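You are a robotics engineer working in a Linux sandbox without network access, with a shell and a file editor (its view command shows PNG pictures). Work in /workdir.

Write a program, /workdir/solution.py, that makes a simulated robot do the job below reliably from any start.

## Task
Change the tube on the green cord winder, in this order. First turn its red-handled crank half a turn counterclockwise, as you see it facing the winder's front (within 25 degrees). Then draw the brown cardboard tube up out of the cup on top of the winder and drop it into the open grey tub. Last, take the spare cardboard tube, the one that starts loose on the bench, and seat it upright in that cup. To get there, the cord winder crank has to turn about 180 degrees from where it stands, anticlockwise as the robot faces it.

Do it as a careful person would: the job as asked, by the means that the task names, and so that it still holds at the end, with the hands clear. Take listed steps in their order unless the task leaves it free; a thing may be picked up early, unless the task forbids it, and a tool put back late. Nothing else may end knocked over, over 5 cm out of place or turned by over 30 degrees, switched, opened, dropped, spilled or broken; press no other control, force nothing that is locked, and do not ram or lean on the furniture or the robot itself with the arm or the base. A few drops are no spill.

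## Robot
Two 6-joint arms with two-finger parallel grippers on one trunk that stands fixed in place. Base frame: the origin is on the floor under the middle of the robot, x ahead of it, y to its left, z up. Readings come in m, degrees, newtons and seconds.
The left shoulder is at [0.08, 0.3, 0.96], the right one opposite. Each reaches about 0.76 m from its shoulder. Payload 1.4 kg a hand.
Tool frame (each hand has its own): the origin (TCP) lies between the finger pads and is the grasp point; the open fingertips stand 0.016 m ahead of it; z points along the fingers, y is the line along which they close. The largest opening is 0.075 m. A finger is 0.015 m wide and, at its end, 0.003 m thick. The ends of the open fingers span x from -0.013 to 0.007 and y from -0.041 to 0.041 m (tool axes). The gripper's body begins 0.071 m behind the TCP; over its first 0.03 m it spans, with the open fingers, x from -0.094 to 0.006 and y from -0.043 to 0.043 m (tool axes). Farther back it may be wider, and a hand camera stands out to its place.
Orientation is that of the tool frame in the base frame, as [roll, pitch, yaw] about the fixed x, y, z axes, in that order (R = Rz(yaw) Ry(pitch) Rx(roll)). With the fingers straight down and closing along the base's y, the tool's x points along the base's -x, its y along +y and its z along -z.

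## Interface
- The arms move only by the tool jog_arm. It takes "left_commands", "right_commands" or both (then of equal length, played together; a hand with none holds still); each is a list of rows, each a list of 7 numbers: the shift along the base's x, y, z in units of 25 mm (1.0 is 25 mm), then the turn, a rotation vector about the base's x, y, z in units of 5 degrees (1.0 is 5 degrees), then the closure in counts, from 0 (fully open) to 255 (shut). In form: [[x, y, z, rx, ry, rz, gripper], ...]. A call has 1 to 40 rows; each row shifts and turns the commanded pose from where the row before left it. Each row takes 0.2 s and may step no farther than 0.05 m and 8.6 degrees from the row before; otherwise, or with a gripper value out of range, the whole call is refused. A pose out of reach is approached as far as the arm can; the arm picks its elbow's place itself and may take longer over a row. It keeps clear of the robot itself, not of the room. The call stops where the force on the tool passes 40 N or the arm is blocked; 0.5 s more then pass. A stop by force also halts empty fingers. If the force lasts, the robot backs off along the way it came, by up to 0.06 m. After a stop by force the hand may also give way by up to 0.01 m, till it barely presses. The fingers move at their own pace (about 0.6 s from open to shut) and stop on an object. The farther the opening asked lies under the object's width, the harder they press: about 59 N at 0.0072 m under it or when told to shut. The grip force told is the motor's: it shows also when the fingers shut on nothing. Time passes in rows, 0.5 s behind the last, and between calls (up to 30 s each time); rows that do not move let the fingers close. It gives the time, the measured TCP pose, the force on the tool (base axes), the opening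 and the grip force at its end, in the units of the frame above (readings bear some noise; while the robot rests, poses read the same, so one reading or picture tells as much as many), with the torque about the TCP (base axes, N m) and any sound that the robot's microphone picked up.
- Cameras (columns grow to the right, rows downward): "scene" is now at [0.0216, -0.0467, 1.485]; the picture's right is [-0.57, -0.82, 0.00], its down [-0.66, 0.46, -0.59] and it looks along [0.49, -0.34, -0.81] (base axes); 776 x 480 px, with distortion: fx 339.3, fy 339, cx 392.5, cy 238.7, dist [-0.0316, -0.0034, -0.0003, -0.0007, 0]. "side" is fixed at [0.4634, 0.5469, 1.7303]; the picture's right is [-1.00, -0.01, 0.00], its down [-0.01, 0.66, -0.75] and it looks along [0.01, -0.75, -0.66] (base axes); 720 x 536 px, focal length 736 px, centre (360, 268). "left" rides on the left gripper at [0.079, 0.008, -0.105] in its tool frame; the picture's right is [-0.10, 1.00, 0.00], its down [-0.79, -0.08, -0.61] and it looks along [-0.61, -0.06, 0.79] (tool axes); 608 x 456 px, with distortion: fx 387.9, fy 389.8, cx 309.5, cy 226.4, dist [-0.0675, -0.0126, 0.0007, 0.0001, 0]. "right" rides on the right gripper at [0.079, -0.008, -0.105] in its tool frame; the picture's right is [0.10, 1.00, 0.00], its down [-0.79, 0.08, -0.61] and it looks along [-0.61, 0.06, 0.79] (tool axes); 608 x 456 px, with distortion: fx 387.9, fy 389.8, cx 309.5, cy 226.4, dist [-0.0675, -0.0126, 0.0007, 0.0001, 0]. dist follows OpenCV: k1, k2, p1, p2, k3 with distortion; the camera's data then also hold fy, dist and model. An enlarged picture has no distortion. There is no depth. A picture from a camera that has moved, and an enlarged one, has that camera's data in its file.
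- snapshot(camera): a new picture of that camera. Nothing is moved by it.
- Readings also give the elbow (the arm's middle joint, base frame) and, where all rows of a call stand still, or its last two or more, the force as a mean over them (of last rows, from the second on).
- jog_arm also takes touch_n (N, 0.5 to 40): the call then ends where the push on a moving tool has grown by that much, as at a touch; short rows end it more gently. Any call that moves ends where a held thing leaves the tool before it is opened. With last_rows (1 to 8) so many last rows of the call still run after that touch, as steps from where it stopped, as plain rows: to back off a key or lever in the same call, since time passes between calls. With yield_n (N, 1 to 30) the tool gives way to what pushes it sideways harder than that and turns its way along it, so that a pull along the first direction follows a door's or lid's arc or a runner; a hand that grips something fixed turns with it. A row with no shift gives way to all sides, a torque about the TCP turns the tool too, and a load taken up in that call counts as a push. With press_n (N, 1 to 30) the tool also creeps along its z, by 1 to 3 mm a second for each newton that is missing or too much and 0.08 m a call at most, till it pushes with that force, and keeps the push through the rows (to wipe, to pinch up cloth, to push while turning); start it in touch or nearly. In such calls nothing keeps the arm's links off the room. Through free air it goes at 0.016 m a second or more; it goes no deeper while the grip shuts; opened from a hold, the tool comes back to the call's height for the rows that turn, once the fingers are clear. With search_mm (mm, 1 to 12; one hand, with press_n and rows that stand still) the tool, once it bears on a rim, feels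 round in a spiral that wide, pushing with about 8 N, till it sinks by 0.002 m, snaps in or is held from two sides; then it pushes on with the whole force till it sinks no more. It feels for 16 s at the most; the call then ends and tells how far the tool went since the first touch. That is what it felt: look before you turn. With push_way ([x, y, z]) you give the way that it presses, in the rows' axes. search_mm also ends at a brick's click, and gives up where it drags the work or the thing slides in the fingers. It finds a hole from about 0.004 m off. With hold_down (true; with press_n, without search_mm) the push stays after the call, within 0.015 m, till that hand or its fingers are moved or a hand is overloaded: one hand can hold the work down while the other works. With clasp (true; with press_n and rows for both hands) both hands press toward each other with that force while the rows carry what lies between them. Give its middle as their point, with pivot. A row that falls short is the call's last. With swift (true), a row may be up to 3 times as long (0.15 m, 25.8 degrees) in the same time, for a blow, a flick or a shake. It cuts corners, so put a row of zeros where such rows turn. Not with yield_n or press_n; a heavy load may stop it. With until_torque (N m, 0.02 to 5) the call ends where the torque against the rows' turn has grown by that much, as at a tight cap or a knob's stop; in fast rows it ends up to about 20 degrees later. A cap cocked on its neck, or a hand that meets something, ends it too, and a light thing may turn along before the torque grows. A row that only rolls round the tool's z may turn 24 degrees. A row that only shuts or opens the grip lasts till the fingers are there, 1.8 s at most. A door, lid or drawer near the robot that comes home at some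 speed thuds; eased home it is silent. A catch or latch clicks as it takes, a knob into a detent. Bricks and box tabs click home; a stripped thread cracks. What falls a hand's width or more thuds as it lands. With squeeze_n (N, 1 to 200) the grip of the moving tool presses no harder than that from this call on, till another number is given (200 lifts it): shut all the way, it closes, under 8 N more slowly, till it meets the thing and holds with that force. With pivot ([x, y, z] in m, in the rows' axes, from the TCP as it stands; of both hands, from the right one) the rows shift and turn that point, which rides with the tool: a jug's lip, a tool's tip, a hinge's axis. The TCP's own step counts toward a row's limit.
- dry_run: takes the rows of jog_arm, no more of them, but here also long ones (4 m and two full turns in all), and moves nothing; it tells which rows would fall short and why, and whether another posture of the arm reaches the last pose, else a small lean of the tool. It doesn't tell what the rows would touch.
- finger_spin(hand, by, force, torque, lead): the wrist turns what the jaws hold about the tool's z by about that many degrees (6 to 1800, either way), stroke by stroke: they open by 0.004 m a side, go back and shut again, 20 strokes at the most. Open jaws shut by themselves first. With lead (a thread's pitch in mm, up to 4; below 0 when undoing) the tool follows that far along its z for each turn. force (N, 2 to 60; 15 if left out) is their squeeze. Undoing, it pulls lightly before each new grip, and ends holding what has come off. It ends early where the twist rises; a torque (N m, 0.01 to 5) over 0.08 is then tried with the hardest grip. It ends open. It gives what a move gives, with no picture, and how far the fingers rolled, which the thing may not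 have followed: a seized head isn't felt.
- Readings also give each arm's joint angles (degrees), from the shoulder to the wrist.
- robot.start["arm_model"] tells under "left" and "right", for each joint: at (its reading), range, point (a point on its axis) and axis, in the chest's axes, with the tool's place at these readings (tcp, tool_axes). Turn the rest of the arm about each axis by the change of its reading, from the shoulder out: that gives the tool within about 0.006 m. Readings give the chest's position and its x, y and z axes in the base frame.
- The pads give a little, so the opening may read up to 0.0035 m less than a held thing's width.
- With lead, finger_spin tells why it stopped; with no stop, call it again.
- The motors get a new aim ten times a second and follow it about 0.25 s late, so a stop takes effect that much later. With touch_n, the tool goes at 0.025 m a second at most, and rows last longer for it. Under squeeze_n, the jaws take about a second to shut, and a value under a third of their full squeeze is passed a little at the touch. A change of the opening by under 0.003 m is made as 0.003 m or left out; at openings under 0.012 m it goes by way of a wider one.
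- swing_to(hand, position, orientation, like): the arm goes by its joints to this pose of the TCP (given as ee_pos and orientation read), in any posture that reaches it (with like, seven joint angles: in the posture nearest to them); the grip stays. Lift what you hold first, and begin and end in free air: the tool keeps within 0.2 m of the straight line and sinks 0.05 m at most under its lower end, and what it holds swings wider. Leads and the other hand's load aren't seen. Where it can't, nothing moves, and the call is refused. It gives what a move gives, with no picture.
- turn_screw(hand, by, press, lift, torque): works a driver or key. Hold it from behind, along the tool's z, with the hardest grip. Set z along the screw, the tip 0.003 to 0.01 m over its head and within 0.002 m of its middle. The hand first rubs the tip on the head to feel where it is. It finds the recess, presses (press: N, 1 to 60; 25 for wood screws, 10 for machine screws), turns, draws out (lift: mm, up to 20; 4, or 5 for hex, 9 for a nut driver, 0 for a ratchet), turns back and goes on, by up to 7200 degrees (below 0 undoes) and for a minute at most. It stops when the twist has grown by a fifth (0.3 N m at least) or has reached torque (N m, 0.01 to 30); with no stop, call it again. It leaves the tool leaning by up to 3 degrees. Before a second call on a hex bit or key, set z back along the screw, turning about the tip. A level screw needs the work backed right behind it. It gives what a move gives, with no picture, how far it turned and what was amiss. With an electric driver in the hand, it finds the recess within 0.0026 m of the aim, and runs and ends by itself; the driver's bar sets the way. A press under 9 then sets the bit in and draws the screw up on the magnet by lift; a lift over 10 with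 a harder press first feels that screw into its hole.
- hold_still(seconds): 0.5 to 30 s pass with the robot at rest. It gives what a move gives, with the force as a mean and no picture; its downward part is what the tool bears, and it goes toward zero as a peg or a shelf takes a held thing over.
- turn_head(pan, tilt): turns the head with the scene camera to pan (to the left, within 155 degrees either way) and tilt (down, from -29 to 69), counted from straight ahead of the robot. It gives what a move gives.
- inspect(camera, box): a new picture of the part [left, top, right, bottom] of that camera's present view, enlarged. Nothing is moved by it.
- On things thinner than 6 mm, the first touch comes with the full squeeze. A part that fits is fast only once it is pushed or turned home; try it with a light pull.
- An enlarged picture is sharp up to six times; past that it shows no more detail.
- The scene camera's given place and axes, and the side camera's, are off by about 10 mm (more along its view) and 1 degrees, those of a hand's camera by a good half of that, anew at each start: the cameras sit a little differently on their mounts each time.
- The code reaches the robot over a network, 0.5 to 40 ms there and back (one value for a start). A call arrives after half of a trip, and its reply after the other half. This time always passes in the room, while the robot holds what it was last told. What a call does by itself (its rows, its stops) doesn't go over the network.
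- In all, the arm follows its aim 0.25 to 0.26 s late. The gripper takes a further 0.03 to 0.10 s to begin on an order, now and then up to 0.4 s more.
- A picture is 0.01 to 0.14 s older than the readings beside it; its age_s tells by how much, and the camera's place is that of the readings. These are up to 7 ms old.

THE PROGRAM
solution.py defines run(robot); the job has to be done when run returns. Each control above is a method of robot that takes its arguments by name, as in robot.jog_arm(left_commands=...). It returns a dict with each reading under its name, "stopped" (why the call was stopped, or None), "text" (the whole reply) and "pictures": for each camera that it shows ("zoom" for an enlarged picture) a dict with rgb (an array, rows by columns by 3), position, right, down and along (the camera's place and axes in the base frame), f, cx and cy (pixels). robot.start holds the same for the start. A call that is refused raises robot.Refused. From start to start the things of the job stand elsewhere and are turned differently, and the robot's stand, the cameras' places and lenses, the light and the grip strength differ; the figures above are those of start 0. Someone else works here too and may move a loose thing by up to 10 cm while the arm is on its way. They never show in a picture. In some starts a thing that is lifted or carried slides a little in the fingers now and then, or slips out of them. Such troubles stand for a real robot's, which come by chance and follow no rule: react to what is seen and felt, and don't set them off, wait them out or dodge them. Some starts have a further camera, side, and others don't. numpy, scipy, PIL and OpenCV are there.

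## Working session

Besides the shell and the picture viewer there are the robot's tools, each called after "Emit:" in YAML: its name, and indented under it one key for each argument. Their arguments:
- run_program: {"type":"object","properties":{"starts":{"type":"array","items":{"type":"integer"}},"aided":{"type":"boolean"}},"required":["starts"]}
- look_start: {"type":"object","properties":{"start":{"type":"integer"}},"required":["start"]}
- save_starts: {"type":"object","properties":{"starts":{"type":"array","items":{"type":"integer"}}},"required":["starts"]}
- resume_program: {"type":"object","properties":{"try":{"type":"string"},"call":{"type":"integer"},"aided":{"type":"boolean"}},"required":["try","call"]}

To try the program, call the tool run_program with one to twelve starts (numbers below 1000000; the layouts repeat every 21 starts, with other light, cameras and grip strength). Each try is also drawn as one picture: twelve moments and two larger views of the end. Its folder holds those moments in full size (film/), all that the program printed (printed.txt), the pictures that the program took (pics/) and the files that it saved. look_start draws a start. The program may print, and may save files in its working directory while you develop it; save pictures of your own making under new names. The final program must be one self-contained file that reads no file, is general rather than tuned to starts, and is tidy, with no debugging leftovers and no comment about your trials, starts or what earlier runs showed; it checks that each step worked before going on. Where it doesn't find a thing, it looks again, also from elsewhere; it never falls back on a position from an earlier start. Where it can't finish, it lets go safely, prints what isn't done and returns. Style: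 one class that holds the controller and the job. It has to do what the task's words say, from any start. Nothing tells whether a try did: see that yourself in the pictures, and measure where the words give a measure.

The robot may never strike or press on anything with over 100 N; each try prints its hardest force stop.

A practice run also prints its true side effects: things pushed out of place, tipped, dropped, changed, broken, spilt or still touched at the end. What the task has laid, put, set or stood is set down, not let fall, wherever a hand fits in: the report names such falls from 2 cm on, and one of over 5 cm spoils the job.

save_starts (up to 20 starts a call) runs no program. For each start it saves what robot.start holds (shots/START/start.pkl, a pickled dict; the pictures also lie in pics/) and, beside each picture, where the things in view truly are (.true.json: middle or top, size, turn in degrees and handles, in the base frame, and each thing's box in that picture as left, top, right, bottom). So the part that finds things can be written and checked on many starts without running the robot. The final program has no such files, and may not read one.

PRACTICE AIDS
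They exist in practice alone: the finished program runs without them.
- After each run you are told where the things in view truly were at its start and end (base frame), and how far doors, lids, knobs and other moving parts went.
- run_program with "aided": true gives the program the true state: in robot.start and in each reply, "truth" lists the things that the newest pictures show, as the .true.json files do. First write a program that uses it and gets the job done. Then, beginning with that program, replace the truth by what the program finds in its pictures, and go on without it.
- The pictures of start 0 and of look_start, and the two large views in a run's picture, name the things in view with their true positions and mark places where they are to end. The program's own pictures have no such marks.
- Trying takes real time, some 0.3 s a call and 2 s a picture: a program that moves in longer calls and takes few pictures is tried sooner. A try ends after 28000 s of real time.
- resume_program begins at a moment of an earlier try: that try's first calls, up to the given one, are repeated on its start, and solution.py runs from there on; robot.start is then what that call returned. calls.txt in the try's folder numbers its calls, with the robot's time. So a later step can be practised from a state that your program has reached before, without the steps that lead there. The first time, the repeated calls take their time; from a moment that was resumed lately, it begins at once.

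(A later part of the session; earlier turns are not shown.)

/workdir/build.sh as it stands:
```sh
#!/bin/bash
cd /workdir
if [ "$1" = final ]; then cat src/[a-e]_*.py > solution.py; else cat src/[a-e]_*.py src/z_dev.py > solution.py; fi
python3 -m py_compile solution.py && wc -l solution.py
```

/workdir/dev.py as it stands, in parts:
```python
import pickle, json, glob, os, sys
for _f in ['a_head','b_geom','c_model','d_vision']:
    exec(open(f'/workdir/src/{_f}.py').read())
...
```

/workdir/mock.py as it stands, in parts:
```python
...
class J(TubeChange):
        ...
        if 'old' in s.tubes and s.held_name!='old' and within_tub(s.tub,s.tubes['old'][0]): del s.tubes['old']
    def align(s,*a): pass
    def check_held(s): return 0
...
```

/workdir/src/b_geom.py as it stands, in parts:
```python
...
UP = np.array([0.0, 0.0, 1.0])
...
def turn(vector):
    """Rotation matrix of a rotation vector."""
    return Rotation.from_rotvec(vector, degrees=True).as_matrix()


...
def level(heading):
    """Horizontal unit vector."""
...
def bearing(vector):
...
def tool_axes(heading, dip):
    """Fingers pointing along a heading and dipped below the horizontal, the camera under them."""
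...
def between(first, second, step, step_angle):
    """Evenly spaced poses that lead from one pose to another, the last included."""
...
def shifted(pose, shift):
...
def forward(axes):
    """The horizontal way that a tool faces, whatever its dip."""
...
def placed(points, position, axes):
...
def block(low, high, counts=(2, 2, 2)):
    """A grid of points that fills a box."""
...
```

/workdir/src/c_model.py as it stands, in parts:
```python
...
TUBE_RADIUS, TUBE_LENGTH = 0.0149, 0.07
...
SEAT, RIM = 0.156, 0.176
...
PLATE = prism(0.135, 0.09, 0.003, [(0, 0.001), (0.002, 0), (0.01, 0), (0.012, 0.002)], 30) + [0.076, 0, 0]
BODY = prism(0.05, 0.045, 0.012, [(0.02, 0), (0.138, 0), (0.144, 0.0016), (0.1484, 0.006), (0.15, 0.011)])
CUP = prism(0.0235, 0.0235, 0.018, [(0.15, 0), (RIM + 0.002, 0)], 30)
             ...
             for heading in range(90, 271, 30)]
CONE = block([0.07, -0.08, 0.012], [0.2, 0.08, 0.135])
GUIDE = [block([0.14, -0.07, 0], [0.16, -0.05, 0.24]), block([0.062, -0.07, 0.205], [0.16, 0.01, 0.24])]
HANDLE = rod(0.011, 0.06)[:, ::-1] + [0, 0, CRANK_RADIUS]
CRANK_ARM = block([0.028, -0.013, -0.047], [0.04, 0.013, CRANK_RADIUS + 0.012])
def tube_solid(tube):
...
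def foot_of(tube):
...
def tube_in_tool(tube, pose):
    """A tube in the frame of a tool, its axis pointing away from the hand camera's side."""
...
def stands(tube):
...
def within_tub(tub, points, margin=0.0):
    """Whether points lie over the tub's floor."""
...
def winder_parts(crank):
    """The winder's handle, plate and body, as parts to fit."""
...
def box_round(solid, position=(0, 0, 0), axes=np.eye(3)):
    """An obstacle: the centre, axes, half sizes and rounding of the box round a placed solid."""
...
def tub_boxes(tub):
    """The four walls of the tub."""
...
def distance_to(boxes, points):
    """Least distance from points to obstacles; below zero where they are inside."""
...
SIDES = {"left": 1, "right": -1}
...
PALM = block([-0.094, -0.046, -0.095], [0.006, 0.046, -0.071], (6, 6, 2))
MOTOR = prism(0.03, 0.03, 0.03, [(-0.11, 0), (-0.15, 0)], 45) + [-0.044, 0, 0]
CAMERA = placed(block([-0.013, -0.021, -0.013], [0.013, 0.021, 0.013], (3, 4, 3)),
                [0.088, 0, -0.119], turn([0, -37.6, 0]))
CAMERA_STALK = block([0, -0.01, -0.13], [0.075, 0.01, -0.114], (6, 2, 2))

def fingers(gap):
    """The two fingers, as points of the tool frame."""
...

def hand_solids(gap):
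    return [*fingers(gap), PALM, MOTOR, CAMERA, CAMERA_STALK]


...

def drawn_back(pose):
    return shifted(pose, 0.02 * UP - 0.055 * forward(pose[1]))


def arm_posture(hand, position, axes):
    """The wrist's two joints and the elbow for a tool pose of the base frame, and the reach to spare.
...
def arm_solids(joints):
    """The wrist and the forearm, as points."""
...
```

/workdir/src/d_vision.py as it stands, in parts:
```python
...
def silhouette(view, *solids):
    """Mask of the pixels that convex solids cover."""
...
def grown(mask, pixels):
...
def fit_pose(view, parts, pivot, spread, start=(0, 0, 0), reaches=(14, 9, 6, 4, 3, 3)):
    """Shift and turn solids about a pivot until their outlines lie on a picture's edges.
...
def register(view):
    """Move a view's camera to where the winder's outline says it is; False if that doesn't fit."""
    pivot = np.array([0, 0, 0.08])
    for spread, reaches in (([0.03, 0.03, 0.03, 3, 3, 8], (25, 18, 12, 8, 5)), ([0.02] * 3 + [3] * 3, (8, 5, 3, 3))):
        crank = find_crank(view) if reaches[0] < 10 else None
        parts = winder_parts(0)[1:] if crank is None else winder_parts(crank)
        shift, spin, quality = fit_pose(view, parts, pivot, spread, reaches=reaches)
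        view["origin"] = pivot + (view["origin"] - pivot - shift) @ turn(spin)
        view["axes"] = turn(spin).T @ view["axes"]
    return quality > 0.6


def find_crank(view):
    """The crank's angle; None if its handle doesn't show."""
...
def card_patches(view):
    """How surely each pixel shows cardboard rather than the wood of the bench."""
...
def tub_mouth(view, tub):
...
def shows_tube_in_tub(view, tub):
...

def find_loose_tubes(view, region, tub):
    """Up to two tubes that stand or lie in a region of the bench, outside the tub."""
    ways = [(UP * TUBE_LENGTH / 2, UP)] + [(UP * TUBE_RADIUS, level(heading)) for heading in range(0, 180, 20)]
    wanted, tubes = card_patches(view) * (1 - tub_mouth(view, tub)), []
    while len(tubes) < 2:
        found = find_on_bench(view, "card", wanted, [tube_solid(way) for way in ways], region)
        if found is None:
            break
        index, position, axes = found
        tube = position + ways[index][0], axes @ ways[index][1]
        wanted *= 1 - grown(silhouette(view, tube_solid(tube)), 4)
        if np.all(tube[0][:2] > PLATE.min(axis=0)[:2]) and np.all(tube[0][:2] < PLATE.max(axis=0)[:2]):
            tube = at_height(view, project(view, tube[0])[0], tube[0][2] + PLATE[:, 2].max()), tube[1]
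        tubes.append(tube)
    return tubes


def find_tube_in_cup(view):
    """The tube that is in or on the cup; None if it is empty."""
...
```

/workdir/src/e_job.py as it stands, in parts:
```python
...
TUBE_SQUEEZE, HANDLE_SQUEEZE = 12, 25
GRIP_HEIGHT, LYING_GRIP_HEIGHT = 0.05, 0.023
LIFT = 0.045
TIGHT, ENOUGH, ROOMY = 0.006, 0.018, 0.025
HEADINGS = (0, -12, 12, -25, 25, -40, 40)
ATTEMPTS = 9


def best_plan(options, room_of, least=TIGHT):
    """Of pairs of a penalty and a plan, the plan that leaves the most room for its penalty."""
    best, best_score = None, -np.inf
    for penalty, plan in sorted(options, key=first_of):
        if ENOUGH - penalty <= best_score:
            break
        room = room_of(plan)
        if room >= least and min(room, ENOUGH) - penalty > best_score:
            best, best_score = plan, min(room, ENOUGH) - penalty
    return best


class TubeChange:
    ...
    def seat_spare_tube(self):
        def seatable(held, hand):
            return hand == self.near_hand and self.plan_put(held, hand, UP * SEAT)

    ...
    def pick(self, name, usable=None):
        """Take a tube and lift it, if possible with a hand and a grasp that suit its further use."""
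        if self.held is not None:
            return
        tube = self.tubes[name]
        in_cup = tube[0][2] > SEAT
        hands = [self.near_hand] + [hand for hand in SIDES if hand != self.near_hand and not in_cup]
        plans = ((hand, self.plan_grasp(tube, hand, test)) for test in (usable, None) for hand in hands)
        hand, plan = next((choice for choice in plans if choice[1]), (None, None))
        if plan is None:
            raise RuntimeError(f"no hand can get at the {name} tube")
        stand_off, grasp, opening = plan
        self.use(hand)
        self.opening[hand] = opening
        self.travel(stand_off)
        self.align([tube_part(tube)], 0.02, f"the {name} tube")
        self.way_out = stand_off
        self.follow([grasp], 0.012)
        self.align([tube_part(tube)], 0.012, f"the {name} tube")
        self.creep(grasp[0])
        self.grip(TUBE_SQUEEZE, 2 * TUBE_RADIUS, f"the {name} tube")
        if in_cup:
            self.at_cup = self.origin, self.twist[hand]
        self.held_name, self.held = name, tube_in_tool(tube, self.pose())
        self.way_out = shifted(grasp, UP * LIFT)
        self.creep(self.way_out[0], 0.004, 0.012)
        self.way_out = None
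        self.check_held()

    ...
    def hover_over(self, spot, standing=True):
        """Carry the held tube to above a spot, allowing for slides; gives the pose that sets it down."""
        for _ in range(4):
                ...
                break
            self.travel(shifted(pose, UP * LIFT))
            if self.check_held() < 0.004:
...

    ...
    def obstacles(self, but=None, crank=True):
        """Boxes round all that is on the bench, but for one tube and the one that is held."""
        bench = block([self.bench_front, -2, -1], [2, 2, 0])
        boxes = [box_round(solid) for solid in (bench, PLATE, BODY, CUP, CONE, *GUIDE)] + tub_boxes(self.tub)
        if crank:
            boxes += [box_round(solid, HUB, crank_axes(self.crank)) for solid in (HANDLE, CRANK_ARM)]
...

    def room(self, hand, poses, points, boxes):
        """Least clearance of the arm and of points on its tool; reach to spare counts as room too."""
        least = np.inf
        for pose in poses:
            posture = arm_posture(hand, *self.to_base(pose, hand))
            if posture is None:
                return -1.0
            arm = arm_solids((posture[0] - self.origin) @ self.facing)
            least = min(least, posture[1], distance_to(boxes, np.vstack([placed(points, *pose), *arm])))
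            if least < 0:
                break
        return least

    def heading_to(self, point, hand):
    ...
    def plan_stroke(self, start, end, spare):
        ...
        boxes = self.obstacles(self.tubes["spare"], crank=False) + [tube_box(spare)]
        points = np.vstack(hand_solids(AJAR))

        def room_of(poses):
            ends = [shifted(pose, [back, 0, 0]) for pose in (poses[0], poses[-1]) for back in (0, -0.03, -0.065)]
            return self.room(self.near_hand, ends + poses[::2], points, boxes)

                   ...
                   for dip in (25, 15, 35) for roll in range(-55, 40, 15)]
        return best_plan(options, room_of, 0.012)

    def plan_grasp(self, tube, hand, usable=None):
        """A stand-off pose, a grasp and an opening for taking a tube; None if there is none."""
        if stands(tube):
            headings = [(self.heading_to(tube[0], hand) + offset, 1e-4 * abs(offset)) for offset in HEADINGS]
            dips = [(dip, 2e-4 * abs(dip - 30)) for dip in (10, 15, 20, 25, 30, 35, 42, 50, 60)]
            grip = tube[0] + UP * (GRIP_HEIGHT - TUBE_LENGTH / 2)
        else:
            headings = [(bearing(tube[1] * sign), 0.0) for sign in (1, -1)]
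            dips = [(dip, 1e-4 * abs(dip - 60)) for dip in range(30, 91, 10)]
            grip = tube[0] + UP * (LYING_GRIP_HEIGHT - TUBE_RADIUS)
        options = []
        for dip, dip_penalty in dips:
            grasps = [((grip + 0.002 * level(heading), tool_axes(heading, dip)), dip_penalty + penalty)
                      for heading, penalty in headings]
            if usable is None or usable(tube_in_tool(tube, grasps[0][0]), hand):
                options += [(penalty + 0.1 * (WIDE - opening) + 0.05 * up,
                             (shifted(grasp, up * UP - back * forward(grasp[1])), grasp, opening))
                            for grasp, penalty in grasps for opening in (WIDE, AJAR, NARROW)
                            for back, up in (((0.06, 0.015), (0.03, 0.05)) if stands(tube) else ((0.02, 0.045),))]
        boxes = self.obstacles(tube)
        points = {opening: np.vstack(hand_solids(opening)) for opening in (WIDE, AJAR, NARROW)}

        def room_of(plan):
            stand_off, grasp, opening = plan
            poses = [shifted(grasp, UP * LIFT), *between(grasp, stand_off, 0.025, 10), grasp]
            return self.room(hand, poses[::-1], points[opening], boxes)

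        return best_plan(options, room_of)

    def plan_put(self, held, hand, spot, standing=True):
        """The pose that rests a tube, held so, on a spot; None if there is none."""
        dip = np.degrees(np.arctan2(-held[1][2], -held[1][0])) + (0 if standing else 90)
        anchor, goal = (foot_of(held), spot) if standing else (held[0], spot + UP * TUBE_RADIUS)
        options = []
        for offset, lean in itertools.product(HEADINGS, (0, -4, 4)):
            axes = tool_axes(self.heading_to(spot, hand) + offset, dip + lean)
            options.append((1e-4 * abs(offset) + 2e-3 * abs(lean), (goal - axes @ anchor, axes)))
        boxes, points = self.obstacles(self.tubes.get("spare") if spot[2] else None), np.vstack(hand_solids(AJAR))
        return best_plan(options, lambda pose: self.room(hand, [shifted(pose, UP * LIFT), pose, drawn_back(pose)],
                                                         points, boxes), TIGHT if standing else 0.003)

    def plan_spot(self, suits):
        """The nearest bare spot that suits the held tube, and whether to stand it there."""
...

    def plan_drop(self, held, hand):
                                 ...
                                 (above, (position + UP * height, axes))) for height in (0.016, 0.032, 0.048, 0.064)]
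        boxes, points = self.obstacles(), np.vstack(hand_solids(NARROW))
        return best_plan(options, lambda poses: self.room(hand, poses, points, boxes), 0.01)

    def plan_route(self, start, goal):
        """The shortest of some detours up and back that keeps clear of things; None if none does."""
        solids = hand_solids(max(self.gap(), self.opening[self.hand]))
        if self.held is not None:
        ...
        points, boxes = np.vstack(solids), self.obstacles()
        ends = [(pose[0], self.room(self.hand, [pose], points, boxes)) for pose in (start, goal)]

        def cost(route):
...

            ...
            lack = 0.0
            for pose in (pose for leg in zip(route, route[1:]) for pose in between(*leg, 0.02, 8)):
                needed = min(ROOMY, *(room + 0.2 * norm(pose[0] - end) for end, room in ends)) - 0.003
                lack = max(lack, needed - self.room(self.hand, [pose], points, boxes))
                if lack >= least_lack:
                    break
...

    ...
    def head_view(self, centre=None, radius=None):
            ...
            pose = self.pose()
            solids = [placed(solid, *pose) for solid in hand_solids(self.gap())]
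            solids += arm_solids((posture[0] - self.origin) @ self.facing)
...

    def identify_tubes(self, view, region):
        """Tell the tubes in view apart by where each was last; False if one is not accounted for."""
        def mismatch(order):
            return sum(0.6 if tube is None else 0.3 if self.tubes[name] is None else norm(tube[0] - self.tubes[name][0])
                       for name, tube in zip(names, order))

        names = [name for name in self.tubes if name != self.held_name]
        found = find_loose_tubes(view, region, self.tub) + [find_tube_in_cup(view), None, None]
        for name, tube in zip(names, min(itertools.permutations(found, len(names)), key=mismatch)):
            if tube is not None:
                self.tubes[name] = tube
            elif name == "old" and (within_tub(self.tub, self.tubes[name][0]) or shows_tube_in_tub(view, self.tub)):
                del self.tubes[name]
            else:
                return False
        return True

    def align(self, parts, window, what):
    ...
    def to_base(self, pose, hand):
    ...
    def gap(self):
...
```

```bash
cd /workdir && grep -v ' jog \| creep ' runs/007_start106/dev.txt | cut -c1-170 | sed -n 1,60p
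```

```text
 10.8   fit 3 register<register_head q0.89 [-21.2   6.4  21.7] [-0.5 -0.4  0.3]
 10.8   fit 3 register<register_head q0.98 [-0.2  0.2  0.2] [0.  0.1 0. ]
 10.8 find_winder [ 601.9 -248.2  858.3] 0.3 
 10.8   fit 4 find_on_bench<find_loose_tubes q0.45 [-4.3  7.5 -0. ] [-0.   0.  -0.2]
 10.8 survey crank -0.3 tub [ 79. 284.] 99 old [  0.7  -0.3 191.2][0.   0.01 1.  ] spare [182.5 -76.7  47. ][0. 0. 1.] cpu1.5
 13.7 calibrate_hand [ 3.7  5.6 -0.5] 
 13.7 plan_route [-302 -170  223] > [-208    0  167] > [-208    0  167] 
 16.3   fit 7 find_near<align q0.88 [-5.4  1.8 -2.6] [2.3 1.6 0.2]
 16.3 plan_route [-206   -3  165] > [-298 -172  224] > [-298 -172  224] 
 18.9   fit 8 find_on_bench<find_loose_tubes q0.45 [-4.4  7.5 -0. ] [-0.   0.  -0.3]
 18.9 survey crank -0.3 tub [ 79. 284.] 99 old [  0.7  -0.3 191.2][0.   0.01 1.  ] spare [182.5 -76.7  47. ][0. 0. 1.] 
 18.9 plan_route [-299 -173  221] > [-163    0  167] > [-163    0  167] 
 22.9   fit 9 find_near<align q0.86 [-4.  -1.4  3.1] [-0.2  0.7  1.1]
 37.1 stroke == done right None 
 37.1 plan_route [-152   60  105] > [-293 -170  221] > [-293 -170  221] 
 40.3   fit 10 find_on_bench<find_loose_tubes q0.42 [-8.9  9.2 -0. ] [-0.   0.   0.2]
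 42.3   fit 12 register<register_head q0.94 [0.4 1.8 0.9] [ 0.1 -0.1 -0.1]
 42.3   fit 12 register<register_head q0.96 [ 0.1 -0.  -0.2] [ 0.  -0.   0.1]
 42.3   fit 13 find_on_bench<find_loose_tubes q0.43 [ 3.6 -7.7  0. ] [ 0.   0.  -0.4]
 45.1   fit 15 register<register_head q0.96 [-4.6 -6.7 -3.7] [-0.3  0.5 -0.1]
 45.1   fit 15 register<register_head q0.96 [ 0.2 -0.1 -0.4] [ 0.  -0.1  0.1]
 45.1   fit 16 find_on_bench<find_loose_tubes q0.54 [-6.2  6.4  0. ] [-0.  -0.   3.4]
 45.1 survey crank 85.3 tub [ 79. 285.] 99 old [  1.3  -0.4 191.3][0. 0. 1.] spare [216.  -73.4  14.9][-0.96  0.29 -0.  ] cpu3.9
 45.1 plan_route [-292 -170  219] > [-163   62  110] > [-163   62  110] 
 50.2   fit 17 find_near<align q0.66 [-0.  -1.1  0.7] [-0.8  0.6 -0.7]
 64.4 stroke == done right None 
 64.4 plan_route [-157    1   32] > [-293 -169  221] > [-293 -169  221] 
 67.6   fit 18 find_on_bench<find_loose_tubes q0.45 [-7.8  6.1 -0. ] [-0.   0.  -0.4]
 70.0   fit 20 register<register_head q0.88 [4.5 6.6 4.2] [ 0.3 -0.3  0. ]
 70.0   fit 20 register<register_head q0.96 [-0.4  0.2  0.3] [-0.  -0.1  0.1]
 70.0   fit 21 find_on_bench<find_loose_tubes q0.43 [-11.4   9.9  -0. ] [-0.   0.  -0.2]
 72.8   fit 23 register<register_head q0.94 [-4.3 -6.8 -4.1] [-0.3  0.5 -0.1]
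 72.8   fit 23 register<register_head q0.97 [-0.1 -0.  -0.2] [ 0.  -0.2  0.1]
 72.8   fit 24 find_on_bench<find_loose_tubes q0.57 [-6.3  6.6  0. ] [-0.  -0.   2.9]
 72.8 survey crank 176.9 tub [ 79. 284.] 99 old [  1.4  -0.3 191.3][0. 0. 1.] spare [216.9 -73.2  14.9][-0.96  0.29 -0.  ] cpu4.2
 72.8   fit 25 find_on_bench<find_loose_tubes q0.46 [-5.3  5.3 -0. ] [-0.   0.  -0.7]
 72.8 survey crank 177.0 tub [ 78. 285.] 98 old [  1.4  -0.4 191.3][0. 0. 1.] spare [184.  -61.6  47. ][0. 0. 1.] 
 72.8 plan_route [-292 -169  217] > [-56  -6 221] > [-56  -6 221] 
 79.3   fit 26 find_near<align q1.00 [-0.5  0.  -2.2] [ 1.2  0.1 -0. ]
 81.1   fit 27 find_near<align q1.00 [-0.6 -1.  -1.3] [ 0.2 -0.5 -0. ]
 88.9   fit 28 find_near<check_held q0.95 [1.  2.  0.5] [ 0.1 -2.5 -0.3]
 88.9 check_held [14.9  0.8  5.2][-0.84 -0.   -0.54] slide 3.4 foot [  1.7   0.4 201.8] 
 88.9 pick == done right None 
 88.9 plan_route [  3   0 292] > [ 79 284 133] > [ 79 284 133] 
 92.9   fit 29 find_near<check_held q0.96 [-0.   0.6 -0.3] [ 0.3 -0.8  0.5]
 92.9 check_held [15.1  1.3  5.5][-0.83 -0.   -0.55] slide 1.0 foot [ 84.3 284.4  82.4] 
 92.9   fit 30 sight_held<new q0.00 [0. 0. 0.] [0. 0. 0.]
 92.9 sight_held foot [ 84.3 284.4  82.4] 
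 98.1 drop_into_tub == done right True 
 98.1 plan_route [ 35 260 160] > [-292 -168  224] > [-292 -168  224] 
106.7   fit 33 register<register_head q0.88 [4.7 6.6 4.2] [ 0.3 -0.3 -0. ]
106.7   fit 33 register<register_head q0.97 [-0.2  0.1  0. ] [ 0.  -0.1  0.1]
109.8   fit 36 register<register_head q0.94 [-4.4 -6.7 -3.9] [-0.3  0.5 -0.1]
109.8   fit 36 register<register_head q0.98 [-0.1 -0.  -0.2] [ 0.  -0.2  0.1]
112.5   fit 39 register<register_head q0.90 [2.9 2.9 2.6] [ 0.1 -0.1 -0.1]
112.5   fit 39 register<register_head q0.97 [-0.5  0.3  0.4] [-0.  -0.1  0.1]
112.5 RAISE in survey RuntimeError('the crank, the tub or a tube is not to be seen') None ['chest axes: [[1.0, 0.0, 0.0], [0.0, 1.0, 0.0], [0.0, 0.0, 1.0]]', 'head pan, t
116.9   fit 43 register<register_head q0.88 [2.4 3.4 1. ] [ 0.2 -0.1 -0.1]
116.9   fit 43 register<register_head q0.97 [-0.4  0.2  0.3] [-0.  -0.1  0.1]
119.9   fit 46 register<register_head q0.94 [-4.4 -6.9 -4.1] [-0.3  0.5 -0.1]
```

View /workdir/runs/007_start105/film.png

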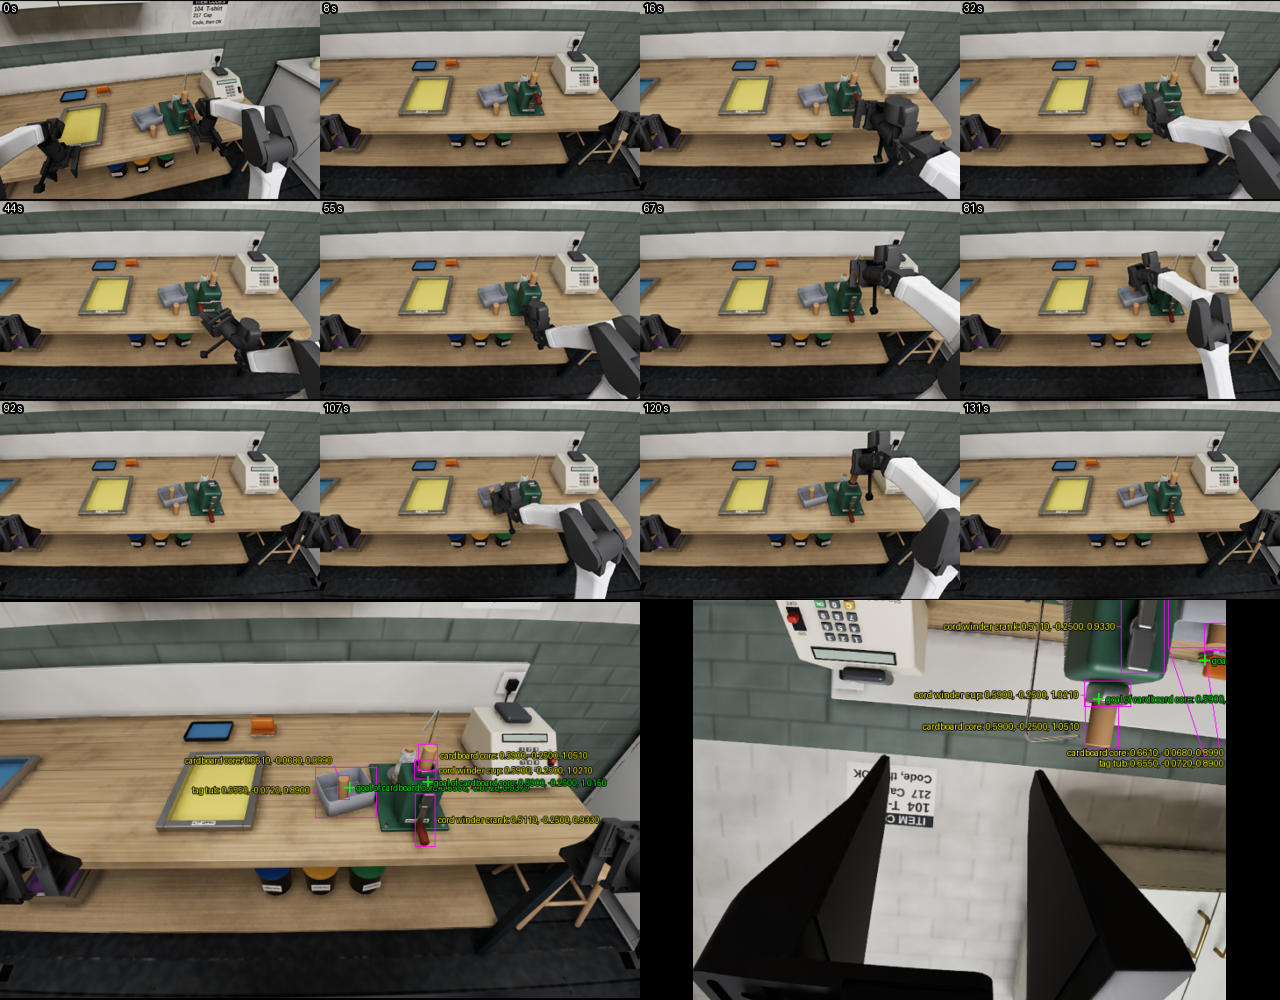

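```bash
cd /workdir && python3 mm.py 2 700 runs/007_start106/v004.jpg runs/007_start106/v031.jpg runs/007_start106/v030.jpg runs/007_start105/v004.jpg; ls runs/007_start106/pics | head -8
```

```text
000_left.json
000_left.png
000_right.json
000_right.png
000_scene.json
000_scene.png
000_side.json
000_side.png
```

View /workdir/view/m.png

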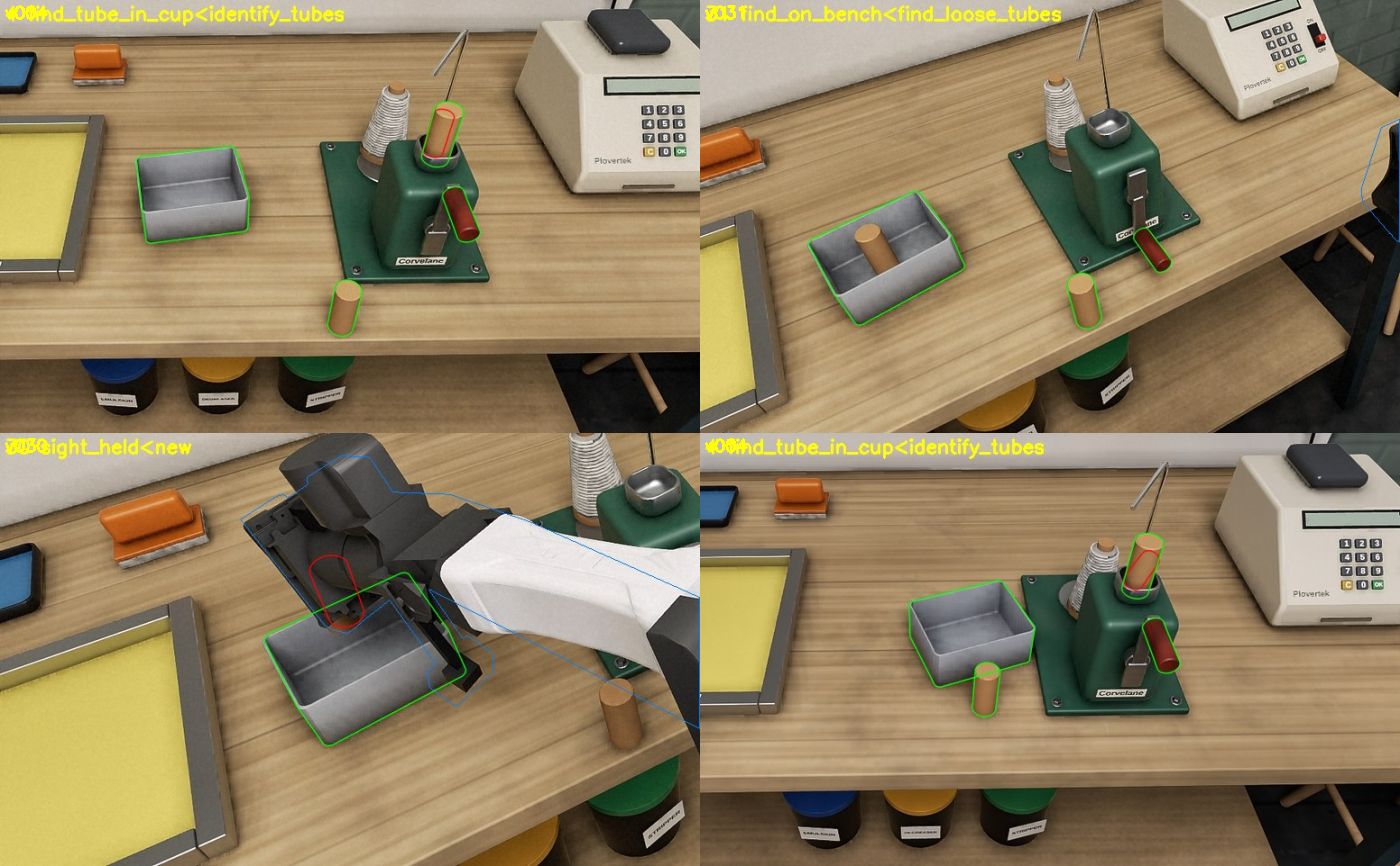

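```bash
cd /workdir && cp -r src src_v1 && python3 - <<'EOF'
import re
def sub(f,a,b,n=1):
    s=open(f).read(); assert s.count(a)>=1,(f,a); assert n==0 or s.count(a)==n,(f,a,s.count(a)); open(f,'w').write(s.replace(a,b))
B,C,D,E=('src/%s.py'%x for x in('b_geom','c_model','d_vision','e_job'))
sub(B,'''    return Rotation.from_rotvec(vector, degrees=True).as_matrix()''','''    return cv2.Rodrigues(np.radians(np.asarray(vector, float)))[0]''')
# model
sub(C,'''CONE = block([0.07, -0.08, 0.012], [0.2, 0.08, 0.135])
''','''CONE = block([0.07, -0.08, 0.012], [0.2, 0.08, 0.135])
CONE_BOX = np.array([0.15, 0, 0.055]), turn(UP * 45), np.array([0.039, 0.039, 0.045]), 0.034
''')
sub(C,'''CAMERA = placed(block([-0.013, -0.021, -0.013], [0.013, 0.021, 0.013], (3, 4, 3)),
                [0.088, 0, -0.119], turn([0, -37.6, 0]))
''','''CAMERA = placed(block([-0.0125] * 3, [0.0125] * 3, (3, 3, 3)), [0.088, 0, -0.119], turn([0, -37.6, 0]))
''')
sub(C,'''def hand_solids(gap):
    return [*fingers(gap), PALM, MOTOR, CAMERA, CAMERA_STALK]''','''def hand_solids(hand, gap):
    return [*fingers(gap), PALM, MOTOR, CAMERA + [0, 0.008 * SIDES[hand], 0], CAMERA_STALK]''')
# vision
sub(D,'''    for spread, reaches in (([0.03, 0.03, 0.03, 3, 3, 8], (25, 18, 12, 8, 5)), ([0.02] * 3 + [3] * 3, (8, 5, 3, 3))):
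        crank = find_crank(view) if reaches[0] < 10 else None
        parts = winder_parts(0)[1:] if crank is None else winder_parts(crank)
        shift, spin, quality = fit_pose(view, parts, pivot, spread, reaches=reaches)
        view["origin"] = pivot + (view["origin"] - pivot - shift) @ turn(spin)
        view["axes"] = turn(spin).T @ view["axes"]
    return quality > 0.6
''','''
    def adjust(parts, spread, reaches):
        shift, spin, quality = fit_pose(view, parts, pivot, spread, reaches=reaches)
        view["origin"] = pivot + (view["origin"] - pivot - shift) @ turn(spin)
        view["axes"] = turn(spin).T @ view["axes"]
        return quality

    adjust(winder_parts(0)[1:], [0.03, 0.03, 0.03, 3, 3, 8], (25, 18, 12, 8, 5))
    crank = find_crank(view)
    return crank is not None and adjust(winder_parts(crank), [0.02, 0.02, 0.02, 3, 3, 3], (8, 5, 3, 3)) > 0.6
''')
sub(D,'''def find_loose_tubes(view, region, tub):
    """Up to two tubes that stand or lie in a region of the bench, outside the tub."""
    ways = [(UP * TUBE_LENGTH / 2, UP)] + [(UP * TUBE_RADIUS, level(heading)) for heading in range(0, 180, 20)]
    wanted, tubes = card_patches(view) * (1 - tub_mouth(view, tub)), []
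    while len(tubes) < 2:
''','''def find_tubes(view, region, tub):
    """Up to two tubes that are in the cup or stand or lie in a region of the bench, outside the tub."""
    ways = [(UP * TUBE_LENGTH / 2, UP)] + [(UP * TUBE_RADIUS, level(heading)) for heading in range(0, 180, 20)]
    tubes = [tube for tube in [find_tube_in_cup(view)] if tube]
    wanted = card_patches(view) * (1 - tub_mouth(view, tub))
    while len(tubes) < 2:
        wanted *= 1 - grown(silhouette(view, *map(tube_solid, tubes)), 4)
''')
sub(D,'''        wanted *= 1 - grown(silhouette(view, tube_solid(tube)), 4)
''','')
# job
sub(E,'''def best_plan(options, room_of, least=TIGHT):
    """Of pairs of a penalty and a plan, the plan that leaves the most room for its penalty."""
    best, best_score = None, -np.inf
    for penalty, plan in sorted(options, key=first_of):
        if ENOUGH - penalty <= best_score:
            break
        room = room_of(plan)
        if room >= least and min(room, ENOUGH) - penalty > best_score:
            best, best_score = plan, min(room, ENOUGH) - penalty
    return best
''','''def best_plan(options, rooms_of, least=TIGHT):
    """Of pairs of a penalty and a plan, the plan whose tightest place leaves most for its penalty."""
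    best, best_score = None, -np.inf
    for penalty, plan in sorted(options, key=first_of):
        needed, tightest = max(least, best_score + penalty), ENOUGH
        if needed >= ENOUGH:
            break
        for room in rooms_of(plan):
            tightest = min(tightest, room)
            if tightest <= needed:
                break
        else:
            best, best_score = plan, tightest - penalty
    return best
''')
sub(E,'''GRIP_HEIGHT, LYING_GRIP_HEIGHT = 0.05, 0.023
LIFT = 0.045
TIGHT, ENOUGH, ROOMY = 0.006, 0.018, 0.025
HEADINGS = (0, -12, 12, -25, 25, -40, 40)
''','''TIGHT, ENOUGH, ROOMY = 0.006, 0.018, 0.025
HEADINGS = (0, -6, 6, -12, 12, -19, 19, -27, 27, -40, 40)
''')
sub(E,'''        boxes = [box_round(solid) for solid in (bench, PLATE, BODY, CUP, CONE, *GUIDE)] + tub_boxes(self.tub)
''','''        boxes = [box_round(solid) for solid in (bench, PLATE, BODY, CUP, *GUIDE)] + [CONE_BOX] + tub_boxes(self.tub)
''')
sub(E,'''    def room(self, hand, poses, points, boxes):
        """Least clearance of the arm and of points on its tool; reach to spare counts as room too."""
        least = np.inf
        for pose in poses:
            posture = arm_posture(hand, *self.to_base(pose, hand))
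            if posture is None:
                return -1.0
            arm = arm_solids((posture[0] - self.origin) @ self.facing)
            least = min(least, posture[1], distance_to(boxes, np.vstack([placed(points, *pose), *arm])))
            if least < 0:
                break
        return least
''','''    def rooms(self, hand, poses, points, boxes):
        """The clearance of the arm and of points on its tool at each pose, or its spare reach if less."""
        for pose in poses:
            posture = arm_posture(hand, *self.to_base(pose, hand))
            if posture is None:
                yield -1.0
            else:
                arm = arm_solids((posture[0] - self.origin) @ self.facing)
                yield min(posture[1], distance_to(boxes, np.vstack([placed(points, *pose), *arm])))
''')
sub(E,'''        points = np.vstack(hand_solids(AJAR))

        def room_of(poses):
            ends = [shifted(pose, [back, 0, 0]) for pose in (poses[0], poses[-1]) for back in (0, -0.03, -0.065)]
            return self.room(self.near_hand''','''        points = np.vstack(hand_solids(self.near_hand, AJAR))

        def rooms_of(poses):
            ends = [shifted(pose, [back, 0, 0]) for pose in (poses[0], poses[-1]) for back in (0, -0.03, -0.065)]
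            return self.rooms(self.near_hand''')
sub(E,'best_plan(options, room_of, 0.012)','best_plan(options, rooms_of, 0.012)')
s=open(E).read()
a=s.index('    def plan_grasp('); b=s.index('    def plan_spot(')
s=s[:a]+'''    def plan_grasp(self, tube, hand, usable=None):
        """A stand-off pose, a grasp and an opening for taking a tube; None if there is none."""
        if stands(tube):
            headings = [(self.heading_to(tube[0], hand) + offset, 1e-4 * abs(offset)) for offset in HEADINGS]
            dips = [(dip, 2e-4 * abs(dip - 30)) for dip in (10, 15, 18, 21, 24, 27, 30, 35, 42, 50, 60)]
            grips = [(0.015, 0.002, 0.0), (0.021, -0.002, 0.003), (0.025, -0.004, 0.006)]
            stand_offs = [(0.06, 0.015), (0.03, 0.05)]
        else:
            headings = [(bearing(tube[1] * sign), 0.0) for sign in (1, -1)]
            dips = [(dip, 1e-4 * abs(dip - 60)) for dip in range(30, 91, 10)]
            grips, stand_offs = [(0.008, 0.002, 0.0)], [(0.02, 0.045)]
        options = []
        for (dip, dip_penalty), (height, depth, grip_penalty) in itertools.product(dips, grips):
            grasps = [((tube[0] + UP * height + depth * level(heading), tool_axes(heading, dip)),
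                       dip_penalty + grip_penalty + penalty) for heading, penalty in headings]
            if usable is None or usable(tube_in_tool(tube, grasps[0][0]), hand):
                options += [(penalty + 0.1 * (WIDE - opening) + 0.05 * up,
                             (shifted(grasp, up * UP - back * forward(grasp[1])), grasp, opening))
                            for grasp, penalty in grasps for opening in (WIDE, AJAR, NARROW) for back, up in stand_offs]
        boxes = self.obstacles(tube)
        points = {opening: np.vstack(hand_solids(hand, opening)) for opening in (WIDE, AJAR, NARROW)}

        def rooms_of(plan):
            stand_off, grasp, opening = plan
            yield from self.rooms(hand, [grasp, lifted(grasp)], points[opening], boxes)
            yield from self.rooms(hand, between(grasp, stand_off, 0.025, 10), points[opening], boxes)

        return best_plan(options, rooms_of)

    def plan_put(self, held, hand, spot, standing=True, taken=None):
        """The pose that rests a tube, held so, on a spot; None if there is none."""
        dip = np.degrees(np.arctan2(-held[1][2], -held[1][0])) + (0 if standing else 90)
        anchor, goal = (foot_of(held), spot) if standing else (held[0], spot + UP * TUBE_RADIUS)
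        options = []
        for offset, lean in itertools.product(HEADINGS, (0, -4, 4)):
            axes = tool_axes(self.heading_to(spot, hand) + offset, dip + lean)
            options.append((1e-4 * abs(offset) + 2e-3 * abs(lean), (goal - axes @ anchor, axes)))
        boxes, points = self.obstacles(taken), np.vstack(hand_solids(hand, AJAR))
        return best_plan(options, lambda pose: self.rooms(hand, [lifted(pose), pose, drawn_back(pose)], points, boxes),
                         TIGHT if standing else 0.003)

'''+s[b:]
open(E,'w').write(s)
sub(C,'''def drawn_back(pose):''','''def lifted(pose):
    """A pose that has raised a held tube off the bench, or out of the cup."""
    return shifted(pose, UP * (0.045 if pose[0][2] > SEAT else 0.022))


def drawn_back(pose):''')
sub(E,'''self.plan_put(held, hand, UP * SEAT)''','''self.plan_put(held, hand, UP * SEAT, taken=self.tubes["spare"])''')
sub(E,'shifted(grasp, UP * LIFT)','lifted(grasp)')
sub(E,'shifted(pose, UP * LIFT)','lifted(pose)',2)
sub(E,'''np.vstack(hand_solids(NARROW))
        return best_plan(options, lambda poses: self.room(''','''np.vstack(hand_solids(hand, NARROW))
        return best_plan(options, lambda poses: self.rooms(''')
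sub(E,'hand_solids(max(self.gap()','hand_solids(self.hand, max(self.gap()')
sub(E,'hand_solids(self.gap())','hand_solids(self.hand, self.gap())')
sub(E,'''        ends = [(pose[0], self.room(self.hand, [pose], points, boxes)) for pose in (start, goal)]
''','''        ends = list(zip((start[0], goal[0]), self.rooms(self.hand, (start, goal), points, boxes)))
''')
sub(E,'''            for pose in (pose for leg in zip(route, route[1:]) for pose in between(*leg, 0.02, 8)):
                needed = min(ROOMY, *(room + 0.2 * norm(pose[0] - end) for end, room in ends)) - 0.003
                lack = max(lack, needed - self.room(self.hand, [pose], points, boxes))
''','''            for pose in (pose for leg in zip(route, route[1:]) for pose in between(*leg, 0.02, 8)):
                needed = min(ROOMY, *(room + 0.2 * norm(pose[0] - end) for end, room in ends)) - 0.003
                lack = max(lack, needed - next(self.rooms(self.hand, [pose], points, boxes)))
''')
s=open(E).read()
a=s.index('    def identify_tubes('); b=s.index('    def align(')
s=s[:a]+'''    def identify_tubes(self, view, region):
        """Tell the tubes in view apart by where each was last; False if one is not accounted for."""
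        def moved(name, tube):
            return 0.1 if self.tubes[name] is None else norm(tube[0] - self.tubes[name][0])

        names = [name for name in self.tubes if name != self.held_name]
        found = find_tubes(view, region, self.tub)
        if "old" in names and len(found) < len(names) and all(moved("old", tube) > 0.03 for tube in found):
            if shows_tube_in_tub(view, self.tub) or within_tub(self.tub, self.tubes["old"][0]):
                names.remove("old")
                del self.tubes["old"]
        orders = list(itertools.permutations(found, len(names)))
        if orders:
            self.tubes.update(zip(names, min(orders, key=lambda order: sum(map(moved, names, order)))))
        return bool(orders)

'''+s[b:]
open(E,'w').write(s)
EOF
./build.sh; export OMP_NUM_THREADS=1; (python3 mock.py 0 1 2 3 4 5 6 7 8 9 10 > /tmp/m1.txt 2>&1 & python3 mock.py 11 12 13 14 15 16 17 18 19 20 > /tmp/m2.txt 2>&1; wait); cat /tmp/m1.txt /tmp/m2.txt | grep -v -i 'gimbal\|as_euler' | sed 's/stroke //g' | cut -c1-330
```

```text
1324 solution.py
0 r-8 d25 | r-23 d25 | r:old h5 d30 | ->[ 65 178  16] h27 d30 | r:spare h24 d30 | ->[  0   0 157] h5 d30 t84 cpu2 
1 r-53 d25 | r-38 d25 | r:old h5 d30 | ->[ 82 287  34] h29 d20 | r:spare h21 d30 | ->[  0   0 157] h5 d30 t86 cpu2 
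2 r:spare h-11 d24 | ->[-63 150  -2] h32 d24 | r-8 d25 | r-23 d25 | r:old h18 d15 | ->[-83 277  33] h41 d10 | r:spare h32 d24 | ->[  0   0 157] h18 d20 t119 cpu5 
3 r-8 d25 | r-23 d25 | r:old h5 d30 | ->[ 70 321  53] h30 d10 | r:spare h-2 d30 | ->[  0   0 157] h5 d30 t87 cpu5 
4 r-8 d25 | r-23 d25 | r:old h15 d27 | ->[ 58 279  70]L h34 d-0 | r:spare h29 d30 | ->[  0   0 157] h15 d30 t92 cpu5 
5 r-8 d25 | r-23 d25 | r:old h11 d30 | ->[ 69 283  34] h33 d20 | r:spare h14 d30 | ->[  0   0 157] h11 d30 t87 cpu4 
6 r-8 d25 | r-23 d25 | r:old h15 d27 | ->[-71 306  34] h42 d20 | r:spare h15 d30 | ->[  0   0 157] h15 d30 t94 cpu3 
7 r-8 d25 | r-23 d25 | r:old h11 d30 | ->[ 62 289  34] h33 d20 | r:spare h32 d30 | ->[  0   0 157] h11 d30 t87 cpu3 
8 r-8 d25 | r-23 d25 | r:old h15 d27 | ->[ 52 318  70]L h37 d-0 | r:spare h34 d30 | ->[  0   0 157] h15 d30 t93 cpu3 
9 r-8 d25 | r-23 d25 | r:old h10 d30 | ->[ 12 150  -2] h17 d30 | l:old h-31 d30 | ->[ 90 291  34] h-17 d20 | r:spare h9 d27 | ->[  0   0 157] h10 d27 t111 cpu11 
10 r-53 d25 | r-38 d25 | r:old h15 d27 | ->[ 54 247  52] h32 d10 | r:spare h21 d30 | ->[  0   0 157] h15 d30 t92 cpu5 
11 r:spare h-18 d10 | ->[-63 150  -2] h17 d10 | r-8 d25 | r-23 d25 | r:old h5 d30 | ->[ 39 210  64] h19 d30 | r:spare h23 d30 | ->[  0   0 157] h5 d30 t101 cpu7 
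12 r:spare h3 d27 | ->[-63 150  -2] h39 d27 | r-8 d25 | r-23 d25 | r:old h10 d30 | ->[-72 253  18] h41 d40 | r:spare h39 d30 | ->[  0   0 157] h16 d30 t111 cpu5 
13 r:spare h-16 d21 | ->[-63 150  -2] h24 d21 | r-8 d25 | r-23 d25 | r:old h15 d27 | ->[ 36 180  34] h34 d20 | r:spare h24 d30 | ->[  0   0 157] h15 d30 t112 cpu5 
14 r-8 d25 | r-23 d25 | r:old h10 d30 | ->[ 36 273  34] h37 d20 | r:spare h32 d30 | ->[  0   0 157] h16 d30 t90 cpu3 
15 r-8 d25 | r-23 d25 | r:old h15 d27 | ->[-51 315  34] h41 d20 | r:spare h-15 d30 | ->[  0   0 157] h15 d30 t94 cpu5 
16 r-8 d25 | r-23 d25 | r:old h10 d30 | ->[-74 268  16] h36 d30 | r:spare h25 d24 | ->[  0   0 157] h10 d24 t91 cpu3 
17 r-8 d25 | r-23 d25 | r:old h10 d30 | ->[-41 347  34] h40 d20 | r:spare h-1 d27 | ->[  0   0 157] h10 d27 t92 cpu8 
18 r-8 d25 | r-23 d25 | r:old h11 d30 | ->[-57 281  16] h39 d30 | r:spare h-2 d30 | ->[  0   0 157] h11 d30 t87 cpu2 
19 r-8 d25 | r-23 d25 | r:old h5 d30 | ->[ -4 258  16] h24 d30 | r:spare h25 d30 | ->[  0   0 157] h5 d30 t84 cpu2 
20 r-8 d25 | r-23 d25 | r:old h15 d27 | ->[-63 175  -2] h44 d27 | l:old h-28 d30 | ->[ 57 252  16] h-17 d30 | r:spare h32 d30 | ->[  0   0 157] h15 d30 t112 cpu13 
```

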